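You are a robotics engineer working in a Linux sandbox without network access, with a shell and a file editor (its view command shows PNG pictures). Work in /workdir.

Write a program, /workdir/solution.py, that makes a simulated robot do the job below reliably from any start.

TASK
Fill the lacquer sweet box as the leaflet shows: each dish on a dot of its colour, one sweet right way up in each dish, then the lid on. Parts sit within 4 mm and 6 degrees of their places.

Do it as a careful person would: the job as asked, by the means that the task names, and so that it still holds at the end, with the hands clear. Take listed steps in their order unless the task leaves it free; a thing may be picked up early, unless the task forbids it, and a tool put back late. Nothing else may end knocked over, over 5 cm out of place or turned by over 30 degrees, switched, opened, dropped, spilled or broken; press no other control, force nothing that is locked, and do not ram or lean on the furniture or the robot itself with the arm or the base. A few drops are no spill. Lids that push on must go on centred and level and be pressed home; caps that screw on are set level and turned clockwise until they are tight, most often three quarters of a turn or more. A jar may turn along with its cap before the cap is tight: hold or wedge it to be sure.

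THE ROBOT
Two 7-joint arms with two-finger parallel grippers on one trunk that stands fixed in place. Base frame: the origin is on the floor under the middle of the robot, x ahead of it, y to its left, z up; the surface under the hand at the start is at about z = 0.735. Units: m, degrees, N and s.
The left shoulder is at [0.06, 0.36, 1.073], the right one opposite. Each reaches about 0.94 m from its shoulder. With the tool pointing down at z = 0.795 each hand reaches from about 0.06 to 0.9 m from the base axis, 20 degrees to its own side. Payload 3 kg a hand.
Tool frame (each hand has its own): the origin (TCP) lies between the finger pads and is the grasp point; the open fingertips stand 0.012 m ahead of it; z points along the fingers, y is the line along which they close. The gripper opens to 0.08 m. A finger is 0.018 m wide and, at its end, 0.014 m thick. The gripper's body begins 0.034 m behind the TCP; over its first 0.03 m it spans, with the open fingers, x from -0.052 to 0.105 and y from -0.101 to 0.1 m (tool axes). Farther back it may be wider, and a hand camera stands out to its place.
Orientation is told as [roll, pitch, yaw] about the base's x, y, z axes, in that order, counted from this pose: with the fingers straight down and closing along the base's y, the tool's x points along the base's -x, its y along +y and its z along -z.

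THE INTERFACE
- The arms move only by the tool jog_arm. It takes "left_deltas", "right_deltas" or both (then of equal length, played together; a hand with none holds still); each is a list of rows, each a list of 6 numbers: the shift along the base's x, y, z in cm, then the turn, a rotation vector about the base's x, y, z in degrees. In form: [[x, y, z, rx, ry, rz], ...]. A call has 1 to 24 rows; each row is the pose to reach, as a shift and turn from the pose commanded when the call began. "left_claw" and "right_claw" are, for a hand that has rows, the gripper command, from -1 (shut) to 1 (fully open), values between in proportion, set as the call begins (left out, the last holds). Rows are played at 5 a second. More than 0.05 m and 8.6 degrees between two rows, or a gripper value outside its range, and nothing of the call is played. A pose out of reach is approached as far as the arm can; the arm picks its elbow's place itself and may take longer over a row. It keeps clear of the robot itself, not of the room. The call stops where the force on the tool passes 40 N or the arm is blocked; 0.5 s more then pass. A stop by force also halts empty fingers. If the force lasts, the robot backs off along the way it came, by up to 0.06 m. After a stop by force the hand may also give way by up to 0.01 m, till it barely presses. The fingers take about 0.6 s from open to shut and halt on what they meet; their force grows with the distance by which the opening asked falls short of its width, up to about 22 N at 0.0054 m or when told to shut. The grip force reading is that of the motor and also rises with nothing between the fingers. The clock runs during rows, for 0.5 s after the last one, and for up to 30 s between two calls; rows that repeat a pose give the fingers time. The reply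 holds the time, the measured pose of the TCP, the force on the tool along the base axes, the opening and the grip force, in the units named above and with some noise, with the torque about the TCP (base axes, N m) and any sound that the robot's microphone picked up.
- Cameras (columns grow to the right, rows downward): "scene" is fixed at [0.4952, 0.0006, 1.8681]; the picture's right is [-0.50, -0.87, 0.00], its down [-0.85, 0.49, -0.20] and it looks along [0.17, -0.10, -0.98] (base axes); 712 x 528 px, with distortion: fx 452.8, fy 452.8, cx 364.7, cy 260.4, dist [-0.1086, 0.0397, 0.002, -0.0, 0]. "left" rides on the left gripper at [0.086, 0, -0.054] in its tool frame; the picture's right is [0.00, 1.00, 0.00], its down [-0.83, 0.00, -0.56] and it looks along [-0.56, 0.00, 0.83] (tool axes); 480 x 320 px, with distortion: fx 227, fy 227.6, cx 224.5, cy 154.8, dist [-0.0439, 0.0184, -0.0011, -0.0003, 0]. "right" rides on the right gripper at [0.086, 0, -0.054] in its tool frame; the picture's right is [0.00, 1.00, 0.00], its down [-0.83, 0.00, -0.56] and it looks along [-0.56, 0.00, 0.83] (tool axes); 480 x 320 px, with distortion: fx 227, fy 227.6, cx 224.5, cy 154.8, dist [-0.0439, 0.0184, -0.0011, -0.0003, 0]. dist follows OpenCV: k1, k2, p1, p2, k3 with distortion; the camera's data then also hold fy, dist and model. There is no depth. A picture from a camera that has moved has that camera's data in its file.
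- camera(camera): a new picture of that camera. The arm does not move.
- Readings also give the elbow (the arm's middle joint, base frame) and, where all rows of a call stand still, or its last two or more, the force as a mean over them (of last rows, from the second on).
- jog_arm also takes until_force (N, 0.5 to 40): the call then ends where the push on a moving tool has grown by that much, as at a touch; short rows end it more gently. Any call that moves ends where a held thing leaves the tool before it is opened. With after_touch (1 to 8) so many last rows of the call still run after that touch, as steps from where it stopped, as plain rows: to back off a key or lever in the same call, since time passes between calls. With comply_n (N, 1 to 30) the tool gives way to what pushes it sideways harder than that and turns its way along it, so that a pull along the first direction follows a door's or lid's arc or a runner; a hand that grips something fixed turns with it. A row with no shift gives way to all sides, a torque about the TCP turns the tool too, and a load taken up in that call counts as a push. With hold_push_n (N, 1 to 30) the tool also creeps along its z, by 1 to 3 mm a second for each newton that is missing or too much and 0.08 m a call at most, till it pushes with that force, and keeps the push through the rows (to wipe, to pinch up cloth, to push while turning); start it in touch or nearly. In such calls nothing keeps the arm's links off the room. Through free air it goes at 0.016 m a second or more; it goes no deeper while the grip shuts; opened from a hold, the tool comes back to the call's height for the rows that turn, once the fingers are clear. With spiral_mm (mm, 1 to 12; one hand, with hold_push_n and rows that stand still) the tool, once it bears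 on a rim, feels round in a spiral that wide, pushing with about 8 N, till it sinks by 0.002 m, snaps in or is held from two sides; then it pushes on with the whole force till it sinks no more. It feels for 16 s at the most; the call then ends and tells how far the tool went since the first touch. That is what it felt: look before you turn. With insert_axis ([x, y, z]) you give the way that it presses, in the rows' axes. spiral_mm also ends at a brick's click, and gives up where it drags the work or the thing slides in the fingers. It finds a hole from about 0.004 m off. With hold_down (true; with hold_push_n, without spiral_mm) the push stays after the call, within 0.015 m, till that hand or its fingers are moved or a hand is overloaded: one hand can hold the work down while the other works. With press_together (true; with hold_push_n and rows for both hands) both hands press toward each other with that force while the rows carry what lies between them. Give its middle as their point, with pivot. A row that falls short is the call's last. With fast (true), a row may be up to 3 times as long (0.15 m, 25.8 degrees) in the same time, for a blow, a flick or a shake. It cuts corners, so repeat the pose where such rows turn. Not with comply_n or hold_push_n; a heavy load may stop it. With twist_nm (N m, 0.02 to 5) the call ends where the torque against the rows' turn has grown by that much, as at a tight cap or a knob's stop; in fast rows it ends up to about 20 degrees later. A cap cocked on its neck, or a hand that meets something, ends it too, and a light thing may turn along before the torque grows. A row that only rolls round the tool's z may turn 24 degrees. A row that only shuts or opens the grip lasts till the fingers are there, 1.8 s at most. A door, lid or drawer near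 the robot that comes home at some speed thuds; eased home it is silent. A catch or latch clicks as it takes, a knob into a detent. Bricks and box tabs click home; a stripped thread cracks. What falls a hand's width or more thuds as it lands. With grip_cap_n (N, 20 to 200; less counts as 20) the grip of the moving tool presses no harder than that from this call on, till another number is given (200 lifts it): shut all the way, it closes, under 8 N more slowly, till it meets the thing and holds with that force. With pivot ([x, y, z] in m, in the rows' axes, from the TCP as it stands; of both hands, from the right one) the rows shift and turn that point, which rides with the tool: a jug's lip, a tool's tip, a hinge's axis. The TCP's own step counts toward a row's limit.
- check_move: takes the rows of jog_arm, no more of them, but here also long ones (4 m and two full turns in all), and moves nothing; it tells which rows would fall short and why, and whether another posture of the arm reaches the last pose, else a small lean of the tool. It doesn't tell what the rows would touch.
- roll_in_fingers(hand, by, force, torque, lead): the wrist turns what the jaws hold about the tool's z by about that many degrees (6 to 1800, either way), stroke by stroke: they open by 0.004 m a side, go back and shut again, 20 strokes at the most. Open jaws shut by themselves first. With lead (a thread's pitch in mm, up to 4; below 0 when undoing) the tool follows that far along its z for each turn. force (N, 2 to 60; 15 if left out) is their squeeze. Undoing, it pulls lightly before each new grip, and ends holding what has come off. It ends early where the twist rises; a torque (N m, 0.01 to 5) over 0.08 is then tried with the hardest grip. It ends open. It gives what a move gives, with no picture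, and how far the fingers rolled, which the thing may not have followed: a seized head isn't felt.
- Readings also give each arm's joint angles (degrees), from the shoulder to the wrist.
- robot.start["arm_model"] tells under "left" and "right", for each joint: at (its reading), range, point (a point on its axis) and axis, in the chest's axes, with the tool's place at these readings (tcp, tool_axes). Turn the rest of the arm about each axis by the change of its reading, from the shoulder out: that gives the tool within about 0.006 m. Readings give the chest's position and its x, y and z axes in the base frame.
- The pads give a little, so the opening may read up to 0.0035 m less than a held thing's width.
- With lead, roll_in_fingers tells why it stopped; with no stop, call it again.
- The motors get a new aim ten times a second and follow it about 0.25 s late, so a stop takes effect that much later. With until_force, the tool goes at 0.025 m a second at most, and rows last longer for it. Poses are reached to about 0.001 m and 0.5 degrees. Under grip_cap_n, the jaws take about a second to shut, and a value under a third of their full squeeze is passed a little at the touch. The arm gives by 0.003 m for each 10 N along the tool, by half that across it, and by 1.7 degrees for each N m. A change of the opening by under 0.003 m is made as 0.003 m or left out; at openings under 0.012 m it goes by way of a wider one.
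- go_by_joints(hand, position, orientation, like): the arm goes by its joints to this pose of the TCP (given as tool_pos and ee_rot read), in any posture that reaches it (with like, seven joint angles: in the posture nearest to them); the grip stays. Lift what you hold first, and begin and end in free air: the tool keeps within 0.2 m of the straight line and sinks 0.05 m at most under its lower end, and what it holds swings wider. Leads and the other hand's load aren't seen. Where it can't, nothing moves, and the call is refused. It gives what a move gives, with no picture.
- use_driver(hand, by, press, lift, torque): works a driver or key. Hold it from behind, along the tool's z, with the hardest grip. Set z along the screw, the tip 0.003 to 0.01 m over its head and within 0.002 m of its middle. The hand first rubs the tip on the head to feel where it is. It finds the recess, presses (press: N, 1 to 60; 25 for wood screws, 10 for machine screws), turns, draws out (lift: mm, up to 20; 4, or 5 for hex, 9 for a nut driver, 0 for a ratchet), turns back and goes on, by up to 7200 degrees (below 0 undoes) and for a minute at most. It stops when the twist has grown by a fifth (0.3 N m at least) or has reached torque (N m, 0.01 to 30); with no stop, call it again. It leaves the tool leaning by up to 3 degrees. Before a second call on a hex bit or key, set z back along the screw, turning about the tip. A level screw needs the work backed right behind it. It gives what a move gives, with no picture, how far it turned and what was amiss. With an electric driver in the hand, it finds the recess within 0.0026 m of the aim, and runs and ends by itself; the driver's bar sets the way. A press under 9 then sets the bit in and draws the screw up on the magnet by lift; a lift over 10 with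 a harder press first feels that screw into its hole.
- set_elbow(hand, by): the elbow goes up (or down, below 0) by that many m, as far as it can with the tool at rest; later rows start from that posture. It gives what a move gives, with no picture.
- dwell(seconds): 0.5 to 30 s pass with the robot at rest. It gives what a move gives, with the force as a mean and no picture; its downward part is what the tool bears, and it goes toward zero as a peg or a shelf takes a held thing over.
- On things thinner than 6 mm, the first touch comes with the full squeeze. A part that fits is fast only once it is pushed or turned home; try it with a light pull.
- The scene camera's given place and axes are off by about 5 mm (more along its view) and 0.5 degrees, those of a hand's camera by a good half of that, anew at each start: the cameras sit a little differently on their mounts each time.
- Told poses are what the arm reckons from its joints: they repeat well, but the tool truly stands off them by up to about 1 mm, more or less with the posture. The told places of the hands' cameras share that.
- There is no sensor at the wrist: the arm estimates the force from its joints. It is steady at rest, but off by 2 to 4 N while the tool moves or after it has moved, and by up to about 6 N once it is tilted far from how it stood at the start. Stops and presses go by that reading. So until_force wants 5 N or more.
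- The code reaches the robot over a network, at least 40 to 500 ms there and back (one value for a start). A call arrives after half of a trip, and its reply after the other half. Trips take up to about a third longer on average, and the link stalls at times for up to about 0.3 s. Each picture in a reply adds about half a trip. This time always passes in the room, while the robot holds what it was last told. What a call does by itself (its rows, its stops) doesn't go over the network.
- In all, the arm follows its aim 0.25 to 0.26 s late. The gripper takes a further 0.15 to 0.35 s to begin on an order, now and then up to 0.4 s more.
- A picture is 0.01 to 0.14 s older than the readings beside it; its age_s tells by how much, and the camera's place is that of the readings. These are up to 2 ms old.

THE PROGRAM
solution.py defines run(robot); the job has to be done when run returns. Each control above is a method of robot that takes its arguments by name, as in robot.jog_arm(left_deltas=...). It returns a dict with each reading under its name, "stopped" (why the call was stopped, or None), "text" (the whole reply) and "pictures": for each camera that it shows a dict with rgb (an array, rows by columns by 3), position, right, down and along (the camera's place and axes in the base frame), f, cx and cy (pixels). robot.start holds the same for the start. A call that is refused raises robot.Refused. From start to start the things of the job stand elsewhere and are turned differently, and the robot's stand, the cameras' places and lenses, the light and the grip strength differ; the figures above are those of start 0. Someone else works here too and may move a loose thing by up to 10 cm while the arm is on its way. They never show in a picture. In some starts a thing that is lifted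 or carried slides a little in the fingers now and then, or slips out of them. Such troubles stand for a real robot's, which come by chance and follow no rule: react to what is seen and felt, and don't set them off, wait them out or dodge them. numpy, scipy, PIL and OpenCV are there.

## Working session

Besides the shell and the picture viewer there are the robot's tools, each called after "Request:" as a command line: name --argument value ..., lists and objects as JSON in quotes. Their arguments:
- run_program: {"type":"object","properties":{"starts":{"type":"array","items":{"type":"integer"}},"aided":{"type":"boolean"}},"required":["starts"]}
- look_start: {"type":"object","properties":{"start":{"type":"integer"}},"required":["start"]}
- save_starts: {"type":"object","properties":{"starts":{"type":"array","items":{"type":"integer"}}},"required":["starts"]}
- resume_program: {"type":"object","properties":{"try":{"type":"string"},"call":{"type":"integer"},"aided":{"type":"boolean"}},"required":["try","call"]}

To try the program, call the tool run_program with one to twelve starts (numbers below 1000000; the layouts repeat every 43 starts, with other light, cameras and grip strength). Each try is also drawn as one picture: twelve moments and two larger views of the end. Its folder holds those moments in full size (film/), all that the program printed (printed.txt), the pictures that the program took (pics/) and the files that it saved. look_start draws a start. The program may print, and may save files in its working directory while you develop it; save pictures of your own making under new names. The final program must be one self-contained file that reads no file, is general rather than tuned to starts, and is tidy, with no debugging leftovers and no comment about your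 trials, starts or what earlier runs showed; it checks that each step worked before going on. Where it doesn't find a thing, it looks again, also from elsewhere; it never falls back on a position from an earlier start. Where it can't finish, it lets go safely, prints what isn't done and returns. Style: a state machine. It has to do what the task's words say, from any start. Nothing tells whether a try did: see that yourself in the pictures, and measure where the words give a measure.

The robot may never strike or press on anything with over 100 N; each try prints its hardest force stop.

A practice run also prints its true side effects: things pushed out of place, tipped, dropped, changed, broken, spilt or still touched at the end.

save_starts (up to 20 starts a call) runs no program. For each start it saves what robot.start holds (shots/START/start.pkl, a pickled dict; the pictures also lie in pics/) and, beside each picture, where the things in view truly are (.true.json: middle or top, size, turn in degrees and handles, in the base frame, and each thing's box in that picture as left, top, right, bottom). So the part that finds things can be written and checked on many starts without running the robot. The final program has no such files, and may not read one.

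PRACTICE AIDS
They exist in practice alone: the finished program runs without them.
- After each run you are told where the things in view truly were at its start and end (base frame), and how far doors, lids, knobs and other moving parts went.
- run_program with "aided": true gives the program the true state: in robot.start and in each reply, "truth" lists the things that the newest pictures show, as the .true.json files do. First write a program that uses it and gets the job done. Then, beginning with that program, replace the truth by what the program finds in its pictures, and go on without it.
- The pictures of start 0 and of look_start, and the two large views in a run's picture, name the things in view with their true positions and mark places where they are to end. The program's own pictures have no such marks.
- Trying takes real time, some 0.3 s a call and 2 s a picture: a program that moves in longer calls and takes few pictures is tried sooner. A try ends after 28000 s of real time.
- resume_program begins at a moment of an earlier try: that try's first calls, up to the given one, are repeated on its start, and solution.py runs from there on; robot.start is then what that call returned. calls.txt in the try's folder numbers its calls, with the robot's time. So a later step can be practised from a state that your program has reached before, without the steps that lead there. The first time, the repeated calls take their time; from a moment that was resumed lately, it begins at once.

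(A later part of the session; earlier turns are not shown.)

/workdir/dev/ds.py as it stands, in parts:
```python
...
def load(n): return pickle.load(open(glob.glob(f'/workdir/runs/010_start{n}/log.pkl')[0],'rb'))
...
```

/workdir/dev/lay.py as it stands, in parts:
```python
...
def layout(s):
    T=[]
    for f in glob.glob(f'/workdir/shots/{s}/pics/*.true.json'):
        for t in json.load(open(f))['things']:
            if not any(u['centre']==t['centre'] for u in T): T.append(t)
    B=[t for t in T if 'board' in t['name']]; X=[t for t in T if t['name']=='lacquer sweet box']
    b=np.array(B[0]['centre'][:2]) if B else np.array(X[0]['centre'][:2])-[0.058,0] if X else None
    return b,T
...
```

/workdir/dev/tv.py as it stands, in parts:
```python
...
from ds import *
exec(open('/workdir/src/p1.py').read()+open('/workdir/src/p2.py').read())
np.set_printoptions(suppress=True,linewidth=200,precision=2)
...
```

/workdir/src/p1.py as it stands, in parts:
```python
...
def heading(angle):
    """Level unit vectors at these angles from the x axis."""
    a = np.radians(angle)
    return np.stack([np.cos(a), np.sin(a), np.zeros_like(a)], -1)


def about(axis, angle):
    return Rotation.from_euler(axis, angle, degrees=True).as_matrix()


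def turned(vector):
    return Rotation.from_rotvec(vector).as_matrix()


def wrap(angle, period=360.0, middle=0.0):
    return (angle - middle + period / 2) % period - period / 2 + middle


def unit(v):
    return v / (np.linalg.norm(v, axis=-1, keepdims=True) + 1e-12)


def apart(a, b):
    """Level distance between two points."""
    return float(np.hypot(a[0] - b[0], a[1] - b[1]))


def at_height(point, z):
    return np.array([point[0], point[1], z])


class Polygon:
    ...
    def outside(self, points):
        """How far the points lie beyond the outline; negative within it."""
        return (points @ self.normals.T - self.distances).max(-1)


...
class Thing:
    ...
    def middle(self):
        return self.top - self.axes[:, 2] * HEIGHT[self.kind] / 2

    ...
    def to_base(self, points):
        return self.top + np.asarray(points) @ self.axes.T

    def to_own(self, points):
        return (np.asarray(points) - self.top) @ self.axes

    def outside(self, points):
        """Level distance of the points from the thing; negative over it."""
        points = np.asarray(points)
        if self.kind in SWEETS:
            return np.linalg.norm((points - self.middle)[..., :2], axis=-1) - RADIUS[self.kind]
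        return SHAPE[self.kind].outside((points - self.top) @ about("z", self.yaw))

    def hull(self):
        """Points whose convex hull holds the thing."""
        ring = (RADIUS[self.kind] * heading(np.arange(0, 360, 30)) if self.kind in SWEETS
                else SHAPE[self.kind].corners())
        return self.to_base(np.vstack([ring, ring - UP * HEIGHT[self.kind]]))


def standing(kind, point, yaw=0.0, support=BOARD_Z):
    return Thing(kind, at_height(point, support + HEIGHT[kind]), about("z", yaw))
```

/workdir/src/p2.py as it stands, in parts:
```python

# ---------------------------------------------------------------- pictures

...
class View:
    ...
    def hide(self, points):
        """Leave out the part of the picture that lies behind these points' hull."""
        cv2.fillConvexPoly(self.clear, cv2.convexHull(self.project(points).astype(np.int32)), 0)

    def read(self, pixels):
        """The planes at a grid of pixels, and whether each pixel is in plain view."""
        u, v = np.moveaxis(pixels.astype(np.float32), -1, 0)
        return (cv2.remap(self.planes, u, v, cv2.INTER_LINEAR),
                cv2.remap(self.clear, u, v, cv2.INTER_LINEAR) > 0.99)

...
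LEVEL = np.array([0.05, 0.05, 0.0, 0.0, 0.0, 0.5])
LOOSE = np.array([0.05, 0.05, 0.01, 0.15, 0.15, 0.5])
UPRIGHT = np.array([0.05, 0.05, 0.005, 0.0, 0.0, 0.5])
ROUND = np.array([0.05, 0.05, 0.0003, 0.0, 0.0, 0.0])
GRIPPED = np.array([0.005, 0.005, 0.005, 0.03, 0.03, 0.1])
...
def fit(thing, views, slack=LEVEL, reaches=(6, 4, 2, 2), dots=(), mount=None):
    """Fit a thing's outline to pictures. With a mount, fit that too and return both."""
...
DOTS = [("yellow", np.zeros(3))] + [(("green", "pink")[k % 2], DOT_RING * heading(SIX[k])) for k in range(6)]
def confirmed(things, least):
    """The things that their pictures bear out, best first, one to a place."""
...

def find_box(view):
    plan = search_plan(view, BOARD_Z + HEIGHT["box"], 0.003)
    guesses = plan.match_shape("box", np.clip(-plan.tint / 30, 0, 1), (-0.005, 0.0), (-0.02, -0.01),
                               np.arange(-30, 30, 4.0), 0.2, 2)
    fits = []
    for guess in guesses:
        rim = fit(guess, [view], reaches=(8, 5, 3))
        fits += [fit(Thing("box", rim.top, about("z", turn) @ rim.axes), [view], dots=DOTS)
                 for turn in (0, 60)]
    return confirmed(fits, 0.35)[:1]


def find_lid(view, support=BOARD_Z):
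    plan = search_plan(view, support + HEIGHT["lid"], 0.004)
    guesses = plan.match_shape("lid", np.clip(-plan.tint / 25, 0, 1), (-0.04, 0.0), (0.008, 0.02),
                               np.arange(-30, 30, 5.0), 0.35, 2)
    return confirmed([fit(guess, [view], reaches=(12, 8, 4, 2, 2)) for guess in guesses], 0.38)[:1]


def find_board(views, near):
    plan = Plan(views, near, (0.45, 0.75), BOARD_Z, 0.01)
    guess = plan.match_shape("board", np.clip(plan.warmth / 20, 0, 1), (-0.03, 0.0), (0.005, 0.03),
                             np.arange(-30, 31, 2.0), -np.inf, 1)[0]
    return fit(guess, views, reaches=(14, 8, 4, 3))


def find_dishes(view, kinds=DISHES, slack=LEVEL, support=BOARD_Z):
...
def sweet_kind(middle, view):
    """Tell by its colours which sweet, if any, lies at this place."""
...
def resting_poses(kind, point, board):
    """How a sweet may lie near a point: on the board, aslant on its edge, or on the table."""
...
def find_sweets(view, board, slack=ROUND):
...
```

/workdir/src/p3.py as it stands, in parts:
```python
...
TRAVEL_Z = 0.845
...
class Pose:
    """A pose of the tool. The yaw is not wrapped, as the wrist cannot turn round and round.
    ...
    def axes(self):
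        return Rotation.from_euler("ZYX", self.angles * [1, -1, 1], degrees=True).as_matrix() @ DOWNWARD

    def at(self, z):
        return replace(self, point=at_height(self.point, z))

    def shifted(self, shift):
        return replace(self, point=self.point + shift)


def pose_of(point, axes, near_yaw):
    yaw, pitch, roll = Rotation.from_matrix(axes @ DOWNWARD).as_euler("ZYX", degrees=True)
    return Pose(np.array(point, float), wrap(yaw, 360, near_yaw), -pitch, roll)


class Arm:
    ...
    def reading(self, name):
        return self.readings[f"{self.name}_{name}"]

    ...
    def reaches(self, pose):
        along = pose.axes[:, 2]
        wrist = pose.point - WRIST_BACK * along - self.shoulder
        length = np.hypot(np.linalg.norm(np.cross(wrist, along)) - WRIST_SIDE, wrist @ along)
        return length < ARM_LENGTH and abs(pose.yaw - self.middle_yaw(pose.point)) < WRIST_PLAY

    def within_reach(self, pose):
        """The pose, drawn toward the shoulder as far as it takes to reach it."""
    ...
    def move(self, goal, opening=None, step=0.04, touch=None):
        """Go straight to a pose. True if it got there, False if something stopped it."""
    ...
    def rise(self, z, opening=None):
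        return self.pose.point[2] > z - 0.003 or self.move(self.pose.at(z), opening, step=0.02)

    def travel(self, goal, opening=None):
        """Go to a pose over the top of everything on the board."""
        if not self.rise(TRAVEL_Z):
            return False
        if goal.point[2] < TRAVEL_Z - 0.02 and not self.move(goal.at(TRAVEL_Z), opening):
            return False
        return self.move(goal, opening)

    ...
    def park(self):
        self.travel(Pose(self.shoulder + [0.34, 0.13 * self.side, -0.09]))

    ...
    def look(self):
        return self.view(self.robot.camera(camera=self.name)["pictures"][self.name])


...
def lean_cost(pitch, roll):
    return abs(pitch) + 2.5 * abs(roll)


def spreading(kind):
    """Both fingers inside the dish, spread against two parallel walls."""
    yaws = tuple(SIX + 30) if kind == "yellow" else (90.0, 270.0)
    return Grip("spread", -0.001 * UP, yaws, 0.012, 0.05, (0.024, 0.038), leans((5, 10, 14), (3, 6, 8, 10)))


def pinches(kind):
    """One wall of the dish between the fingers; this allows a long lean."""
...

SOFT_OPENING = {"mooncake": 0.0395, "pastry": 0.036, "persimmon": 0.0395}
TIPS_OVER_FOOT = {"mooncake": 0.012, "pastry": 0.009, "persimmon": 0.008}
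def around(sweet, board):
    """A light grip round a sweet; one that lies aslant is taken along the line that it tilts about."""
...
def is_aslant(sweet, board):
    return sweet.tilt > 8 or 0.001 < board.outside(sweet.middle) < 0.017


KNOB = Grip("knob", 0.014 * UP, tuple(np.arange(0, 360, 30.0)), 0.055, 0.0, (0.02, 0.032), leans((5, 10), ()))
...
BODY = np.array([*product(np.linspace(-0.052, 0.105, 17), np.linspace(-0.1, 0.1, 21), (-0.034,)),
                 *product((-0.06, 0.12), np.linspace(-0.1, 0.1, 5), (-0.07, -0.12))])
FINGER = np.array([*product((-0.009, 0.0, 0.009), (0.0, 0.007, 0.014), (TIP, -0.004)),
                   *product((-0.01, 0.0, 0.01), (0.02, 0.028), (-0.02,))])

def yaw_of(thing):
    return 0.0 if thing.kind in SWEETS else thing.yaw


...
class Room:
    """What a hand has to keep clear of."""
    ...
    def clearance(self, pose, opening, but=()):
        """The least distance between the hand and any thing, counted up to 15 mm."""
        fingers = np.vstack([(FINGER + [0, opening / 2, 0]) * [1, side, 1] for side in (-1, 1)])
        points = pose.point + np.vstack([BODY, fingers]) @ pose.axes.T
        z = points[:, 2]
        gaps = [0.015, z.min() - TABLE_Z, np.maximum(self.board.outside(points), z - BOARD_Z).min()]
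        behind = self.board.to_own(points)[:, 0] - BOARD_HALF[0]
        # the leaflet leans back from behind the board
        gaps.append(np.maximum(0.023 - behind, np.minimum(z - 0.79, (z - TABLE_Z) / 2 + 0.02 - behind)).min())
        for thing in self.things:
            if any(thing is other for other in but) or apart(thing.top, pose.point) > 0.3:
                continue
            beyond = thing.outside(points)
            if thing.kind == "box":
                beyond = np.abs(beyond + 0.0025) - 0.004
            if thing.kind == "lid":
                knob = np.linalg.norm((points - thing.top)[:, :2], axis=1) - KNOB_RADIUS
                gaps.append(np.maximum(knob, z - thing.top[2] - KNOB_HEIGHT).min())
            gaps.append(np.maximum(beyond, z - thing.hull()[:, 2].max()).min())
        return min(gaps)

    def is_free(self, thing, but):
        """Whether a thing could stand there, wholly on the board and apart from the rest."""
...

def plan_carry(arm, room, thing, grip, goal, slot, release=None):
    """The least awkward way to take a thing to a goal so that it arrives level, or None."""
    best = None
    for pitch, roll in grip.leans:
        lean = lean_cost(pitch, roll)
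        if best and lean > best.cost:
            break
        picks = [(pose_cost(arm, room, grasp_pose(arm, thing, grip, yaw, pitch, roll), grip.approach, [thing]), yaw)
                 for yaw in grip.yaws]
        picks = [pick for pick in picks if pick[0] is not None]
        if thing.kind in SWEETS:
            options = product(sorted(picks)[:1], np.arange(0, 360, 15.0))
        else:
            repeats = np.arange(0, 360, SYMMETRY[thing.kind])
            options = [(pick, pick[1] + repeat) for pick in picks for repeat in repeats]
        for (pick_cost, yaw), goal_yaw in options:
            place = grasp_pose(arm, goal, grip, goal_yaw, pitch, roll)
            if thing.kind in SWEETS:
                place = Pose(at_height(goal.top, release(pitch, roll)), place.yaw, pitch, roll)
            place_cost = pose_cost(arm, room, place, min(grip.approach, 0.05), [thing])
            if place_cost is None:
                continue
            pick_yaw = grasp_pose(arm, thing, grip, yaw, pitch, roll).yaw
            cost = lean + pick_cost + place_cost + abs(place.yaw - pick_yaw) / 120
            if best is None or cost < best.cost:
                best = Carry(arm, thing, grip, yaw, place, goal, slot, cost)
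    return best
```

```bash
cd /workdir; python3 - <<'E'
s=open('src/p3.py').read()
s=s.replace("def plan_carry(arm, room, thing, grip, goal, slot, release=None):","def plan_carry(arm, room, thing, grip, goal, slot=None):")
s=s.replace('''            if thing.kind in SWEETS:
                place = Pose(at_height(goal.top, release(pitch, roll)), place.yaw, pitch, roll)
''','''            if thing.kind in SWEETS and slot is not None:
                place = over_rim(place)
''')
s=s.replace('''def plan_carry(''','''def over_rim(pose):
    """The pose, at the height where the fingertips just clear a seated dish: they don't fit into it."""
    lowest = (finger_points(RELEASE_OPENING) @ pose.axes.T)[:, 2].min()
    return pose.at(BOX_FLOOR_Z + HEIGHT["pink"] + 0.0015 - lowest)


def plan_carry(''')
s=s.replace('''        fingers = np.vstack([(FINGER + [0, opening / 2, 0]) * [1, side, 1] for side in (-1, 1)])
        points = pose.point + np.vstack([BODY, fingers]) @ pose.axes.T''','''        points = pose.point + np.vstack([BODY, finger_points(opening)]) @ pose.axes.T''')
s=s.replace('''def yaw_of(''','''def finger_points(opening):
    return np.vstack([(FINGER + [0, opening / 2, 0]) * [1, side, 1] for side in (-1, 1)])


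def yaw_of(''')
s=s.replace("min(grip.approach, 0.05)","min(grip.approach, RELEASE_OPENING)")
s=s.replace('SOFT_OPENING = {','RELEASE_OPENING = 0.05\nSOFT_OPENING = {')
s+='''

def plan_relay(arms, room, thing, usable):
    """Move a thing to a free place on the board from where it is usable, or None."""
    board, right = room.board, arms[0]
    spots = board.to_base([(x, y, 0.0) for x in np.arange(-0.12, 0.06, 0.03) for y in np.arange(-0.39, 0.4, 0.03)])
    spots = [spot for spot in spots if right.reaches(Pose(spot + 0.03 * unit(spot - right.shoulder)))]
    spots.sort(key=lambda spot: apart(spot, thing.top))
    grips = [around(thing, board)] if thing.kind in SWEETS else pinches(thing.kind)
    turns = (0,) if thing.kind in SWEETS else (0, 40, -40, 80, -80, 120, -120, 180)
    options = []
    for spot in spots:
        for turn in turns:
            level = standing(thing.kind, spot, yaw_of(thing) + turn)
            if not (room.is_free(level, thing) and usable(level)):
                continue
            goal = level
            if thing.kind in SWEETS and is_aslant(thing, board):
                goal = replace(thing, top=at_height(spot, thing.top[2] + BOARD_Z - TABLE_Z))
            for arm, grip in product(arms, grips):
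                carry = plan_carry(arm, room, thing, grip, goal)
                if carry:
                    options.append(replace(carry, cost=carry.cost + 6 * (arm is not right)))
            if options:
                return min(options, key=lambda carry: carry.cost)
    return None


def aim(pose, held, goal):
    """The tool pose that brings a held thing from where it hangs to its goal."""
    if held.kind in SWEETS:
        return pose.shifted((goal.middle - held.middle) * [1, 1, 0])
    turn = about("z", wrap(goal.yaw - held.yaw, SYMMETRY[held.kind]))
    if held.tilt > 1.5:
        turn = turn @ turned(np.cross(held.axes[:, 2], UP))
    return pose_of(goal.foot + turn @ (pose.point - held.foot), turn @ pose.axes, pose.yaw)
'''
open('src/p3.py','w').write(s)
E
cat > src/p4.py <<'E'


# ---------------------------------------------------------------- the job

# The leaflet's order: the dishes by colour, then the sweets, then the lid.
STEPS = ([(colour, [k for k, dot in enumerate(DOTS) if dot[0] == colour]) for colour in DISHES]
         + [(FILLING[colour], [k for k, dot in enumerate(DOTS) if dot[0] == colour])
            for colour in ("pink", "green", "yellow")]
         + [("lid", [0])])
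LID_TOP_Z = 0.798
RIB_HEIGHT = 0.007
TOUCH = 7.0             # newtons that end a guarded move
MOST_SETBACKS = 30
# Shifts and turns, in the slot's frame, that are tried where a dish rests on a rib.
NUDGES = [(0, 0, 0), (0, 0, 0), (0.0007, 0, 0), (0, 0.0008, 0), (0, -0.0008, 0), (-0.0007, 0, 0),
          (0.0005, 0, 0.8), (0.0005, 0, -0.8), (0.0008, 0.0014, 0), (0.0008, -0.0014, 0)]


class Job:
    """The state machine. Each state is a method that returns the next state."""

    def __init__(self, robot):
        self.robot = robot
        readings = dict(robot.start)
        self.right, self.left = Arm(robot, "right", readings), Arm(robot, "left", readings)
        self.box = self.board = self.carry = self.held = None
        self.loose = []         # the parts that are still to be put in
        self.done = set()       # (kind, slot) of the parts that are in place
        self.busy = None        # the arm that is over the board
        self.surveys = 0        # since the last step that worked
        self.setbacks = 0

    def run(self):
        state = self.locate_box
        while state:
            try:
                state = state()
            except self.robot.Refused as refusal:
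                state = self.setback(f"a move was refused: {refusal}", self.let_go)

    def setback(self, reason, state):
        self.setbacks += 1
        print(f"setback: {reason}")
        return state if self.setbacks < MOST_SETBACKS else self.finish

    # ------------------------------------------------------------ what is known

    def goal(self, kind, slot):
        """The pose that a part is to have in the box."""
        if kind == "lid":
            return Thing(kind, at_height(self.box.top, LID_TOP_Z), self.box.axes)
        place = DOTS[slot][1]
        if kind in SWEETS:
            return standing(kind, self.box.to_base(place), support=BOX_FLOOR_Z + DISH_FLOOR)
        return standing(kind, self.box.to_base(place * FAN_RING / DOT_RING),
                        self.box.yaw + SIX[slot - 1], BOX_FLOOR_Z)

    def open_steps(self):
        steps = [(kind, [k for k in slots if (kind, k) not in self.done]) for kind, slots in STEPS]
        return [(kind, slots) for kind, slots in steps if slots]

    def bare_dots(self):
        return [dot for k, dot in enumerate(DOTS) if (dot[0], k) not in self.done]

    def room(self):
        seated = [self.goal(kind, slot) for kind, slot in self.done if kind in DISHES]
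        return Room(self.board, [self.box, *self.loose, *seated])

    def use(self, arm):
        """Give one arm the room over the board."""
        other = self.left if arm is self.right else self.right
        if self.busy is not arm:
            other.park()
            self.busy = arm
        return arm

    def track_box(self, view):
        """Bring the box's pose up to date from a picture. False if it doesn't show there."""
        box = fit(self.box, [view], dots=self.bare_dots(), reaches=(8, 4, 2, 2))
        if box.match < 0.5 or box.evidence < 30:
            found = find_box(view, self.bare_dots(), self.box.yaw)
            if not found:
                return False
            box = found[0]
        self.box = box
        return True

    def overview(self, yaw=0.0):
        """A picture of the whole box."""
        arm = self.use(self.right)
        arm.travel(arm.within_reach(Pose(at_height(self.box.top, 0.93), yaw, -15)), 0.08)
        return arm.look()

    # ------------------------------------------------------------ looking

    def locate_box(self):
        views = [arm.view(self.robot.start["pictures"][arm.name]) for arm in (self.right, self.left)]
        lookouts = [(0.55, -0.2), (0.7, -0.1), (0.55, 0.1), (0.55, -0.5), (0.4, -0.2)]
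        arm = self.use(self.right)
        while views or lookouts:
            if not views:
                arm.travel(Pose(at_height(lookouts.pop(0), 1.05), 0, -10), 0.08)
                views.append(arm.look())
            found = find_box(views.pop(0), DOTS)
            if found:
                self.box = found[0]
                return self.calibrate
        print("the box was not found")
        return self.finish

    def calibrate(self):
        """Find how the right camera sits on its mount, from pictures of the box all round."""
        arm, views = self.right, [self.overview()]
        if not self.track_box(views[0]):
            return self.setback("the box is not where it was", self.locate_box)
        box, mount = self.box, arm.mount
        for yaw, z in ((-70, 0.87), (0, 0.88), (85, 0.85), (160, 0.88)):
            arm.travel(arm.within_reach(Pose(at_height(box.top, z), yaw)))
            views.append(arm.look())
            box, mount = fit(box, views, reaches=(16, 10, 6, 3), dots=DOTS, mount=mount)
        box, mount = fit(box, views, reaches=(3, 2, 2), dots=DOTS, mount=mount)
        if min(fit(box, [view], np.full(6, 1e-6), (2,), DOTS).match for view in views) < 0.5:
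            return self.setback("the pictures of the box don't agree", self.calibrate)
        self.box, arm.mount, arm.calibrated = box, mount, True
        return self.survey

    def survey(self):
        """Look over the board and list the parts that lie about; each repeat looks from other places."""
        arm, views = self.use(self.right), []
        shift = 0.05 * heading(120.0 * self.surveys) * (self.surveys > 0)
        self.surveys += 1
        front = [(-0.17, y, -20) for y in (0.36, 0.12, -0.15, -0.42)]
        for x, y, pitch in front + [(-0.04, y, -12) for y in (-0.36, -0.02, 0.28)]:
            point = at_height(self.box.top + shift + [x, y, 0], 0.97)
            arm.travel(arm.within_reach(Pose(point, 0, pitch)), 0.08)
            views.append(arm.look())
        if not self.track_box(views[5]) and not self.track_box(self.overview()):
            return self.setback("the box is not where it was", self.locate_box)
        self.board = self.board or find_board(views, self.box.top)
        found = []
        for view in views:
            for thing in find_lid(view) + find_dishes(view) + find_sweets(view, self.board):
                steepness = unit(view.eye - thing.top)[2]
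                size = 100 if thing.kind == "lid" else 1 if thing.kind in SWEETS else 5
                found.append(replace(thing, evidence=size * thing.evidence * steepness ** 2))
        self.loose = [thing for thing in confirmed(found, 0.0)
                      if self.box.outside(thing.middle) > 0.005 and self.board.outside(thing.middle) < 0.12
                      and self.board.to_own(thing.middle)[0] < BOARD_HALF[0] + 0.03]
        return self.choose

    def sight(self, arm, thing):
        """Find a loose part again in a new picture, also if it was moved."""
        view = arm.look()
        if thing.kind in SWEETS:
            slack = ROUND if arm.calibrated else ROUND + [0, 0, 0.005, 0, 0, 0]
            found = find_sweets(view, self.board, slack)
        else:
            slack = LEVEL if arm.calibrated else UPRIGHT
            same = fit(thing, [view], slack, (10, 6, 3, 2) if arm.calibrated else (20, 12, 6, 3, 2))
            if same.match > 0.6 and same.shown > 0.25:
                found = [same]
            else:
                found = find_lid(view) if thing.kind == "lid" else find_dishes(view, [thing.kind], slack)
        others = [other for other in self.loose if other is not thing] + [self.box]
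        found = [new for new in found if apart(new.top, thing.top) < 0.13
                 and all(other.outside(new.middle) > 0 for other in others)]
        return min(found, key=lambda new: apart(new.top, thing.top), default=None)

    def check_hand(self, view):
        """The held part as a picture shows it, or None if it is not in the fingers."""
        low, high = self.carry.grip.holds
        if not low < self.carry.arm.reading("opening") < high:
            return None
        kind = self.carry.thing.kind
        guess = Thing(kind, view.tcp + view.tool @ self.held[0], view.tool @ self.held[1])
        if kind in SWEETS and not sweet_kind(guess.middle, view):
            return None
        slack = GRIPPED * [1, 1, 1, 1, 1, kind not in SWEETS]
        held = fit(guess, [view], slack)
        if held.match < 0.6:
            held = max(held, fit(guess, [view], 3 * slack, (24, 16, 10, 6, 3, 2)), key=lambda t: t.match)
        if held.match < 0.35:
            return None
        self.held = ((held.top - view.tcp) @ view.tool, view.tool.T @ held.axes)
        return held

    def line_up(self):
        """Look at the held part and the box in one picture. Gives the part and its goal, or None."""
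        view = self.right.look()
        held = self.check_hand(view)
        if held is None:
            return None
        view.hide(held.hull())
        if held.kind != "lid" and not self.track_box(view):
            return None
        return held, self.goal(held.kind, self.carry.slot)

    # ------------------------------------------------------------ deciding

    def plan_direct(self, thing, slots, room):
        if thing.kind in SWEETS and is_aslant(thing, self.board):
            return None
        grip = (around(thing, self.board) if thing.kind in SWEETS else
                KNOB if thing.kind == "lid" else spreading(thing.kind))
        plans = [plan_carry(self.right, room, thing, grip, self.goal(thing.kind, slot), slot) for slot in slots]
        return min(filter(None, plans), key=lambda carry: carry.cost, default=None)

    def choose(self):
        """Plan the next step of the leaflet; bring a part nearer first where that is needed."""
        if not self.open_steps():
            return self.finish
        kind, slots = self.open_steps()[0]
        room = self.room()
        things = sorted((t for t in self.loose if t.kind == kind), key=lambda t: apart(t.top, self.box.top))
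        plans = [self.plan_direct(thing, slots, room) for thing in things]
        self.carry = min(filter(None, plans), key=lambda carry: carry.cost, default=None)
        for thing in things:
            if self.carry is None and kind != "lid":
                rest = Room(self.board, [other for other in room.things if other is not thing])
                self.carry = plan_relay([self.right, self.left], room, thing,
                                        lambda moved: self.plan_direct(moved, slots, rest))
        if self.carry:
            return self.approach
        if self.surveys > 3:
            return self.finish
        return self.setback(f"no {kind} part {'can be taken' if things else 'is in sight'}", self.survey)

    # ------------------------------------------------------------ handling

    def approach(self):
        """Come down over the part, looking again on the way."""
        carry = self.carry
        arm, thing = self.use(carry.arm), carry.thing
        for height, go in ((0.085, arm.travel), (0.035, arm.move)):
            if not go(carry.pick.shifted(height * UP), carry.grip.approach):
                return self.setback("the hand met something on its way", self.survey)
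            seen = self.sight(arm, thing)
            if seen is None:
                return self.setback(f"the {thing.kind} part is not where it was", self.survey)
            changed = (seen.kind != thing.kind or apart(seen.top, thing.top) > 0.012
                       or abs(wrap(yaw_of(seen) - yaw_of(thing))) > 10 or abs(seen.tilt - thing.tilt) > 15)
            if not arm.calibrated and not changed:
                seen.top[2] = thing.top[2]
            thing.kind, thing.top, thing.axes = seen.kind, seen.top, seen.axes
            if changed:
                return self.setback(f"the {thing.kind} part lies otherwise than thought", self.choose)
        return self.grasp

    def grasp(self):
        carry = self.carry
        arm, thing, grip, pick = carry.arm, carry.thing, carry.grip, carry.pick
        arm.move(pick.shifted(0.025 * UP), touch=TOUCH)
        arm.move(pick, step=0.004, touch=TOUCH)
        if arm.pose.point[2] > pick.point[2] + 0.003:
            arm.rise(TRAVEL_Z)
            return self.setback(f"the fingers met something at the {thing.kind} part", self.choose)
        arm.grip(grip.closed)
        pose = arm.pose
        self.held = ((thing.top - at_height(pick.point, pose.point[2])) @ pick.axes, pick.axes.T @ thing.axes)
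        self.loose.remove(thing)
        arm.rise(TRAVEL_Z)
        if carry.slot is None:
            return self.set_down
        if self.check_hand(arm.look()) is None:
            return self.setback(f"the {thing.kind} part is not in the fingers", self.let_go)
        return self.drop_sweet if thing.kind in SWEETS else self.put_lid if thing.kind == "lid" else self.seat_dish

    def release(self):
        arm, grip = self.carry.arm, self.carry.grip
        arm.grip(min(grip.approach, RELEASE_OPENING))
        self.held = None
        arm.rise(TRAVEL_Z)

    def set_down(self):
        """Put a part down on the board, to be taken afresh."""
        carry = self.carry
        arm = carry.arm
        arm.travel(carry.place.shifted(0.02 * UP), None)
        low, high = carry.grip.holds
        if not low < arm.reading("opening") < high:
            return self.setback(f"the {carry.thing.kind} part left the fingers", self.let_go)
        arm.move(carry.place.shifted(0.001 * UP), step=0.003, touch=TOUCH)
        self.release()
        self.loose.append(standing(carry.goal.kind, carry.goal.top, yaw_of(carry.goal)))
        return self.choose

    def seat_dish(self):
        """Lower the dish between the ribs, by sight, and check by touch and sight that it is down."""
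        arm = self.right
        arm.travel(self.carry.place.shifted(0.053 * UP))
        sighted = self.line_up()
        if not sighted:
            return self.setback("the dish and the box don't show together", self.let_go)
        seated = aim(arm.pose, *sighted)
        arm.move(seated.at(arm.pose.point[2]))
        for x, y, turn in NUDGES:
            arm.move(seated.shifted((RIB_HEIGHT + 0.004) * UP), step=0.005, touch=TOUCH)
            sighted = self.line_up()
            if not sighted:
                break
            held, goal = sighted
            seated = aim(arm.pose, held, Thing(goal.kind, goal.to_base([x, y, 0]), about("z", turn) @ goal.axes))
            arm.move(seated.shifted((RIB_HEIGHT + 0.002) * UP), step=0.003, touch=TOUCH)
            arm.move(seated.shifted(-0.0015 * UP), step=0.0015, touch=TOUCH)
            sighted = self.line_up()
            if not sighted:
                break
            if is_seated(*sighted):
                self.release()
                return self.inspect
        return self.setback("the dish does not go down", self.let_go)

    def drop_sweet(self):
        """Let the sweet down into its dish from just over the rim."""
        arm = self.right
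        arm.travel(self.carry.place.shifted(0.035 * UP))
        for height in (0.008, 0.0):
            sighted = self.line_up()
            if not sighted:
                return self.setback("the sweet and the box don't show together", self.let_go)
            pose = over_rim(aim(arm.pose, *sighted))
            arm.move(pose.at(arm.pose.point[2]))
            arm.move(pose.shifted(height * UP), step=0.004, touch=TOUCH)
        self.release()
        return self.inspect

    def put_lid(self):
        arm = self.right
        arm.travel(self.carry.place.shifted(0.033 * UP))
        sighted = self.line_up()
        if not sighted:
            return self.setback("the lid does not show in the hand", self.let_go)
        seated = aim(arm.pose, *sighted)
        arm.move(seated.shifted(0.016 * UP), step=0.01, touch=TOUCH)
        arm.move(seated.shifted(-0.003 * UP), step=0.002, touch=10)
        if arm.pose.point[2] > seated.point[2] + 0.003:
            return self.setback("the lid does not go down", self.let_go)
        self.release()
        return self.inspect

    def inspect(self):
        """Check from above that the part is in its place."""
        kind, slot = self.carry.thing.kind, self.carry.slot
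        self.done.add((kind, slot))
        self.surveys = 0
        view = self.overview()
        if kind != "lid":
            self.track_box(view)
        goal = self.goal(kind, slot)
        seen = fit(goal, [view], ROUND if kind in SWEETS else LOOSE, (8, 5, 3, 2))
        print(kind, slot, "off", (1000 * goal.to_own(seen.top)).round(1), round(seen.tilt, 1), round(seen.match, 2))
        return self.choose

    def let_go(self):
        return self.finish

    def finish(self):
        for arm in (self.left, self.right):
            arm.park()
        for kind, slots in self.open_steps():
            print(f"not done: {len(slots)} x {kind}")
        return None


def is_seated(dish, goal):
    return dish.top[2] < goal.top[2] + 0.0022 and dish.tilt < 2.5 and apart(dish.foot, goal.foot) < 0.003


def run(robot):
    Job(robot).run()
E
python3 - <<'E'
s=open('/workdir/src/p2.py').read()
s=s.replace('''def find_box(view):''','''def find_box(view, dots, near_yaw=None):
    """The box by its red rim; its dots, or else its former yaw, tell which way round it is."""''')
s=s.replace('''        fits += [fit(Thing("box", rim.top, about("z", turn) @ rim.axes), [view], dots=DOTS)
                 for turn in (0, 60)]''','''        yaws = (rim.yaw, rim.yaw + 60) if near_yaw is None else (wrap(rim.yaw, 60, near_yaw),)
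        fits += [fit(standing("box", rim.top, yaw), [view], dots=dots) for yaw in yaws]''')
open('/workdir/src/p2.py','w').write(s)
E
cat > dev/tp.py <<'E'
import sys,os,time; os.environ['OMP_NUM_THREADS']='1'; os.environ['OPENBLAS_NUM_THREADS']='1'; sys.path.insert(0,'/workdir/dev')
import pickle
from lay import layout
exec(''.join(open(f'/workdir/src/p{i}.py').read() for i in (1,2,3,4)))
KIND={'pink fan dish':'pink','green fan dish':'green','yellow six-sided dish':'yellow','mooncake':'mooncake','white pastry':'pastry','dried persimmon':'persimmon','lacquer lid':'lid'}
class R: pass
def setup(s):
    b,T=layout(s); r=R(); r.start=pickle.load(open(f'/workdir/shots/{s}/start.pkl','rb')); j=Job(r)
    if b is None: b=np.array({24:[0.74,-0.18],27:[0.74,-0.13],40:[0.74,-0.13]}[s])
    j.board=standing('board',b,0,TABLE_Z); j.box=standing('box',b+[0.058,0])
    for t in T:
        k=KIND.get(t['name'])
        if not k: continue
        c=np.array(t['centre'])
        if k in SWEETS:
            P=resting_poses(k,c,j.board); th=min(P,key=lambda p:abs(p.middle[2]-c[2])+abs(p.tilt-t['tilt'])*1e-3)
        else: th=standing(k,c,t['yaw']+270)
        j.loose.append(th)
    return j
def play(j,s):
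    out=[]; t0=time.time(); worst=0
    while j.open_steps():
        t1=time.time(); j.surveys=9; st=j.choose(); worst=max(worst,time.time()-t1); c=j.carry
        if c is None:
            k,sl=j.open_steps()[0]; out.append(f'!!{k}{sl}'+str([t.top[:2].round(2).tolist() for t in j.loose if t.kind==k])); [j.done.add((k,q)) for q in sl]; continue
        j.loose.remove(c.thing); l=f'({c.place.pitch},{c.place.roll})' if c.place.pitch or c.place.roll else ''
        if c.slot is None: j.loose.append(standing(c.goal.kind,c.goal.top,yaw_of(c.goal))); out.append(f'{c.arm.name[0].upper()}{l}>')
        else: j.done.add((c.thing.kind,c.slot)); out.append(f'{c.thing.kind[:2]}{c.slot}{l}'+(f'[{c.cost:.0f}]' if c.cost-lean_cost(c.place.pitch,c.place.roll)>9 else '')+' ')
    print(s,j.box.top[:2].round(2),f'{time.time()-t0:.0f}s/{worst:.0f}',''.join(out),flush=True)
if __name__=='__main__':
    for s in eval(sys.argv[1]): play(setup(s),s)
E
cd dev; (timeout 550 python3 tp.py 'range(0,43,2)' > /tmp/o1 2>&1 &  timeout 550 python3 tp.py 'range(1,43,2)' > /tmp/o2 2>&1; wait); cat /tmp/o1 /tmp/o2
```

```text
0 [ 0.8  -0.18] 9s/3 ye0 pi6 pi4(5,0) L(8,0)>pi2(5,0) gr3 L(-25,0)>gr5 L>gr1(-5,-10) mo4[10] mo6[11] R>mo2(5,0)[15] pa5[10] pa3[11] pa1(10,0)[21] pe0[10] li0 
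2 [ 0.7  -0.28] 8s/2 ye0 pi4 pi2 L>pi6 gr3 gr1 gr5 mo2[10] mo4[10] R>mo6[11] pa5[10] pa1[10] pa3[11] pe0[10] li0 
4 [ 0.8  -0.23] 8s/2 ye0 pi4 pi2 L>pi6 gr3 L(-25,0)>gr5 L>gr1(0,6) mo2[10] mo4[10] mo6[11] pa5[10] pa3[11] R>pa1(10,0)[21] pe0[10] li0 
6 [ 0.75 -0.18] 6s/1 ye0 pi4 pi2(10,-6)[37] L>pi6 gr3 L>gr5 L>gr1 mo2[10] R>mo4[10] R>mo6[11] pa5[10] pa1[10] R>pa3[10] pe0[10] li0 
8 [ 0.75 -0.23] 7s/2 ye0 pi4 pi6 L>pi2 gr3 gr5(5,-3) R(0,-4)>gr1 mo2[10] mo4[10] R>mo6[11] pa5[10] pa1[10] pa3[11] R>pe0[10] li0 
10 [ 0.8  -0.13] 9s/2 ye0 L>pi4 L>pi6 L>pi2(-5,-6) gr3 L(0,4)>gr5 L>gr1(-14,10)[56] mo6[11] R>mo4[10] R>mo2(10,0)[20] pa5[10] pa3[10] R>pa1(15,0)[27] R>pe0[10] li0 
12 [ 0.8  -0.13] 10s/3 ye0 L>pi4 L>pi6 L>pi2(-5,-6) gr3 L(0,4)>gr5 L>gr1(-14,10)[55] mo4[10] mo6[11] R>mo2(10,0)[20] pa5[10] R>pa3[10] R>pa1(15,0)[27] R>pe0[10] li0 
14 [ 0.8  -0.23] 40s/16 ye0 pi4 pi6 L>pi2 gr3 L>gr5 !!green[1][[0.87, -0.02]]mo2[10] mo4[10] R>mo6[11] pa5[10] pa3[11] R>pa1(10,0)[21] R>pe0[10] li0 
16 [ 0.7  -0.08] 8s/2 ye0 pi4 pi2(5,-3) L>pi6(-5,0) gr3 L>gr5 L>gr1 mo2[10] R>mo6[10] R>mo4[10] pa5[10] pa3[10] pa1[11] R>pe0[10] li0 
18 [ 0.7  -0.13] 7s/2 ye0 pi4 pi6 L>pi2(-5,0) gr3 L>gr5 L>gr1 mo2[10] mo6[11] R>mo4[10] pa5[10] pa1[10] R>pa3[11] R>pe0[10] li0 
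20 [ 0.8  -0.23] 41s/16 ye0 pi6 pi4(0,-3) L>pi2 gr3 L>gr5 !!green[1][[0.87, -0.02]]mo2[10] mo4[10] mo6[11] pa5[10] R>pa3[11] R>pa1(10,0)[21] pe0[10] li0 
22 [ 0.7  -0.13] 6s/2 ye0 pi4 pi6(10,0)[19] L>pi2 gr3 L>gr5 L>gr1 mo2[10] mo4[10] R>mo6[10] pa5[10] pa1[11] R>pa3[10] pe0[10] li0 
24 [ 0.8  -0.18] 10s/3 ye0 pi4 pi2(5,0) L>pi6(-5,0) gr3 L(-25,0)>gr5 L>gr1(-5,8) R>mo4[10] R>mo6[11] R>mo2(5,0)[15] pa5[10] pa3[11] pa1(10,0)[21] pe0[10] li0 
26 [ 0.7  -0.13] 6s/2 ye0 pi4 pi2 L>pi6 gr3 L>gr5 L>gr1 mo2[10] mo6[11] R>mo4[10] pa5[10] R>pa3[10] R>pa1[10] pe0[10] li0 
28 [ 0.8  -0.18] 7s/1 ye0 pi4(5,0) pi6(-5,-8) L>pi2(-5,0) gr5 L(-25,0)>gr3 L>gr1(-5,8) mo4[10] R>mo6[11] R>mo2(5,0)[15] pa5[10] R>pa3[10] R>pa1(10,0)[21] R>pe0[10] li0 
30 [ 0.75 -0.23] 7s/2 ye0 pi4 pi2 L>pi6 gr3 gr5(5,-3) R(0,-4)>gr1 mo2[10] R>mo4[10] R>mo6[11] pa5[10] pa1[10] pa3[11] pe0[10] li0 
32 [ 0.75 -0.18] 7s/3 ye0 pi4 pi6(5,0) L>pi2 gr3 L>gr5 L>gr1 mo2[10] mo4[10] mo6[11] pa5[10] R>pa3[10] R>pa1[10] R>pe0[10] li0 
34 [ 0.7  -0.23] 7s/2 ye0 pi4 pi6 L>pi2 gr3 gr5 gr1 mo2[10] mo4[10] mo6[11] pa5[10] pa3[10] R>pa1[10] R>pe0[10] li0 
36 [ 0.8  -0.13] 9s/2 ye0 L>pi4 L>pi6 L>pi2(-5,-6) gr3 L(0,4)>gr5 L>gr1(-14,10)[55] mo4[10] mo6[11] R>mo2(10,0)[20] pa5[10] pa3[10] R>pa1(15,0)[27] pe0[10] li0 
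38 [ 0.7  -0.18] 9s/3 ye0 pi6 pi4 L>pi2 gr3 gr5(5,-3) R>gr1 mo2[10] mo4[10] mo6[11] pa5[10] R>pa3[10] R>pa1[10] R>pe0[10] li0 
40 [ 0.8  -0.13] 11s/3 ye0 L>pi4 L>pi6 L>pi2(-5,-6) gr5 L(0,4)>gr3 L>gr1(-10,10)[47] mo4[10] mo6[11] R>mo2(10,0)[20] pa5[10] pa3[10] pa1(15,0)[27] pe0[10] li0 
42 [ 0.7  -0.13] 40s/32 ye0 pi4 pi6 L>pi2 gr3 L>gr5 L>gr1 mo2[10] mo4[10] !!mooncake[6][[0.46, -0.17]]pa5[10] pa1[10] pa3[11] pe0[10] li0 
1 [ 0.7  -0.13] 7s/1 ye0 pi4 pi2(-10,0)[20] L>pi6 gr3 gr5(-10,0)[24] L>gr1 mo2[10] R>mo6[10] R>mo4[10] pa5[10] R>pa1[10] R>pa3[11] pe0[10] li0 
3 [ 0.8  -0.13] 13s/3 ye0 L>pi4 L(8,0)>pi6 L>pi2(-5,-6)[32] gr5 L(0,4)>gr3 L>gr1(-14,10)[56] mo4[10] mo6[10] mo2(10,0)[20] pa5[10] pa3[10] pa1(15,0)[26] R>pe0[10] li0 
5 [ 0.8  -0.18] 9s/3 ye0 pi4(5,0) L>pi2(5,0) L>pi6 gr3 L(-25,0)>gr5 L>gr1(-5,8) mo4[10] R>mo6[11] R>mo2(5,0)[15] pa5[10] pa3[11] pa1(10,0)[21] pe0[10] li0 
7 [ 0.7  -0.18] 6s/2 ye0 pi4 pi2 L>pi6 gr3 gr5(5,-3) R>gr1 mo2[10] mo4[10] R>mo6[11] pa5[10] pa1[10] R>pa3[10] pe0[10] li0 
9 [ 0.75 -0.23] 7s/2 ye0 pi4 pi2 L>pi6 gr3 gr5(5,-3) R(0,-4)>gr1 mo2[10] R>mo4[10] R>mo6[11] pa5[10] pa1[10] pa3[11] pe0[10] li0 
11 [ 0.75 -0.13] 7s/2 ye0 pi4 pi2(-10,0) L>pi6(-5,0) gr3 L>gr5 L>gr1 mo2[10] mo4[10] R>mo6[11] pa5[10] pa3[10] pa1[10] pe0[10] li0 
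13 [ 0.7  -0.13] 7s/2 ye0 pi4 pi2 L>pi6 gr3 L>gr5 L>gr1 mo2[10] R>mo6[10] R>mo4[10] pa5[10] pa1[10] pa3[10] pe0[10] li0 
15 [ 0.7  -0.28] 6s/1 ye0 pi4 pi6 L>pi2 gr3 gr5 gr1 mo2[11] R>mo4[10] R>mo6[11] pa5[10] pa1[10] R>pa3[11] pe0[10] li0 
17 [ 0.7  -0.28] 7s/2 ye0 pi4 pi2 L>pi6 gr3 gr5 gr1 mo2[10] mo4[10] mo6[11] pa5[10] pa1[10] R>pa3[10] R>pe0[10] li0 
19 [ 0.65 -0.08] 6s/2 ye0 pi4 pi2 L>pi6 gr3 gr5(10,-3)[34] L>gr1 mo2[10] mo6[11] R>mo4[11] pa5[10] pa3[10] R>pa1[10] pe0[10] li0 
21 [ 0.8  -0.23] 6s/2 ye0 pi4 pi6 L>pi2 gr3 L(-25,0)>gr5 L>gr1(0,6) mo2[10] mo6[11] R>mo4[10] pa5[10] pa3[11] R>pa1(10,0)[21] pe0[10] li0 
23 [ 0.75 -0.23] 9s/3 ye0 pi4 pi6 L>pi2 gr3 gr5(5,-3) gr1(-14,-8)[47] mo2[10] mo4[10] mo6[11] pa5[10] pa1[10] pa3[11] pe0[10] li0 
25 [ 0.7  -0.23] 8s/3 ye0 pi4 pi2 L>pi6 gr3 gr5 gr1 mo2[10] mo4[10] mo6[11] pa5[10] pa1[11] R>pa3[11] pe0[10] li0 
27 [ 0.8  -0.13] 37s/26 ye0 L>pi4 L>pi6 L>pi2(-5,-6) gr3 L(-25,4)>gr5 L>gr1(-10,10)[46] mo4[10] mo6[11] !!mooncake[2][[0.55, -0.37]]pa5[10] pa3[10] pa1(15,0)[27] R>pe0[10] li0 
29 [ 0.7  -0.23] 8s/3 ye0 pi4 pi2 L>pi6 gr3 gr5 gr1 mo2[10] mo4[10] R>mo6[11] pa5[10] pa1[10] pa3[11] pe0[10] li0 
31 [ 0.8  -0.13] 11s/3 ye0 L>pi4 L>pi6 L>pi2(-5,-6) gr3 L(0,4)>gr5 L>gr1(-14,10)[56] mo4[10] mo6[10] R>mo2(10,0)[20] pa5[10] pa3[11] pa1(15,0)[27] pe0[10] li0 
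33 [ 0.7  -0.13] 134s/57 ye0 pi4 pi2 L>pi6 gr3 L>gr5 L>gr1 mo2[10] R>mo4[10] !!mooncake[6][[0.45, -0.21]]pa5[10] pa3[11] !!pastry[1][[0.45, -0.15]]R>pe0[10] li0 
35 [ 0.7  -0.13] 163s/55 ye0 pi4 pi2 L>pi6 gr3 L>gr5 L>gr1 mo2[10] R>mo4[10] !!mooncake[6][[0.45, -0.26]]pa5[10] R>pa3[10] !!pastry[1][[0.45, -0.32]]pe0[10] li0 
37 [ 0.75 -0.28] 7s/2 ye0 pi4 pi2 L>pi6 gr3 gr1 gr5(-10,0)[23] mo4[10] R>mo2[10] R>mo6[11] pa5[10] pa1[10] pa3[11] pe0[10] li0 
39 [ 0.8  -0.23] 8s/2 ye0 pi4 pi6 L>pi2 gr3 R(-30,0)>gr5 L>gr1(0,6) mo2[10] mo4[10] mo6[11] pa5[10] pa3[11] R>pa1(10,0)[21] pe0[10] li0 
41 [ 0.7  -0.08] 6s/2 ye0 pi4 L>pi2 L>pi6 gr3 L>gr5 L>gr1 mo2[10] mo6[11] R>mo4[11] pa5[10] pa3[11] R>pa1[11] pe0[10] li0 
```

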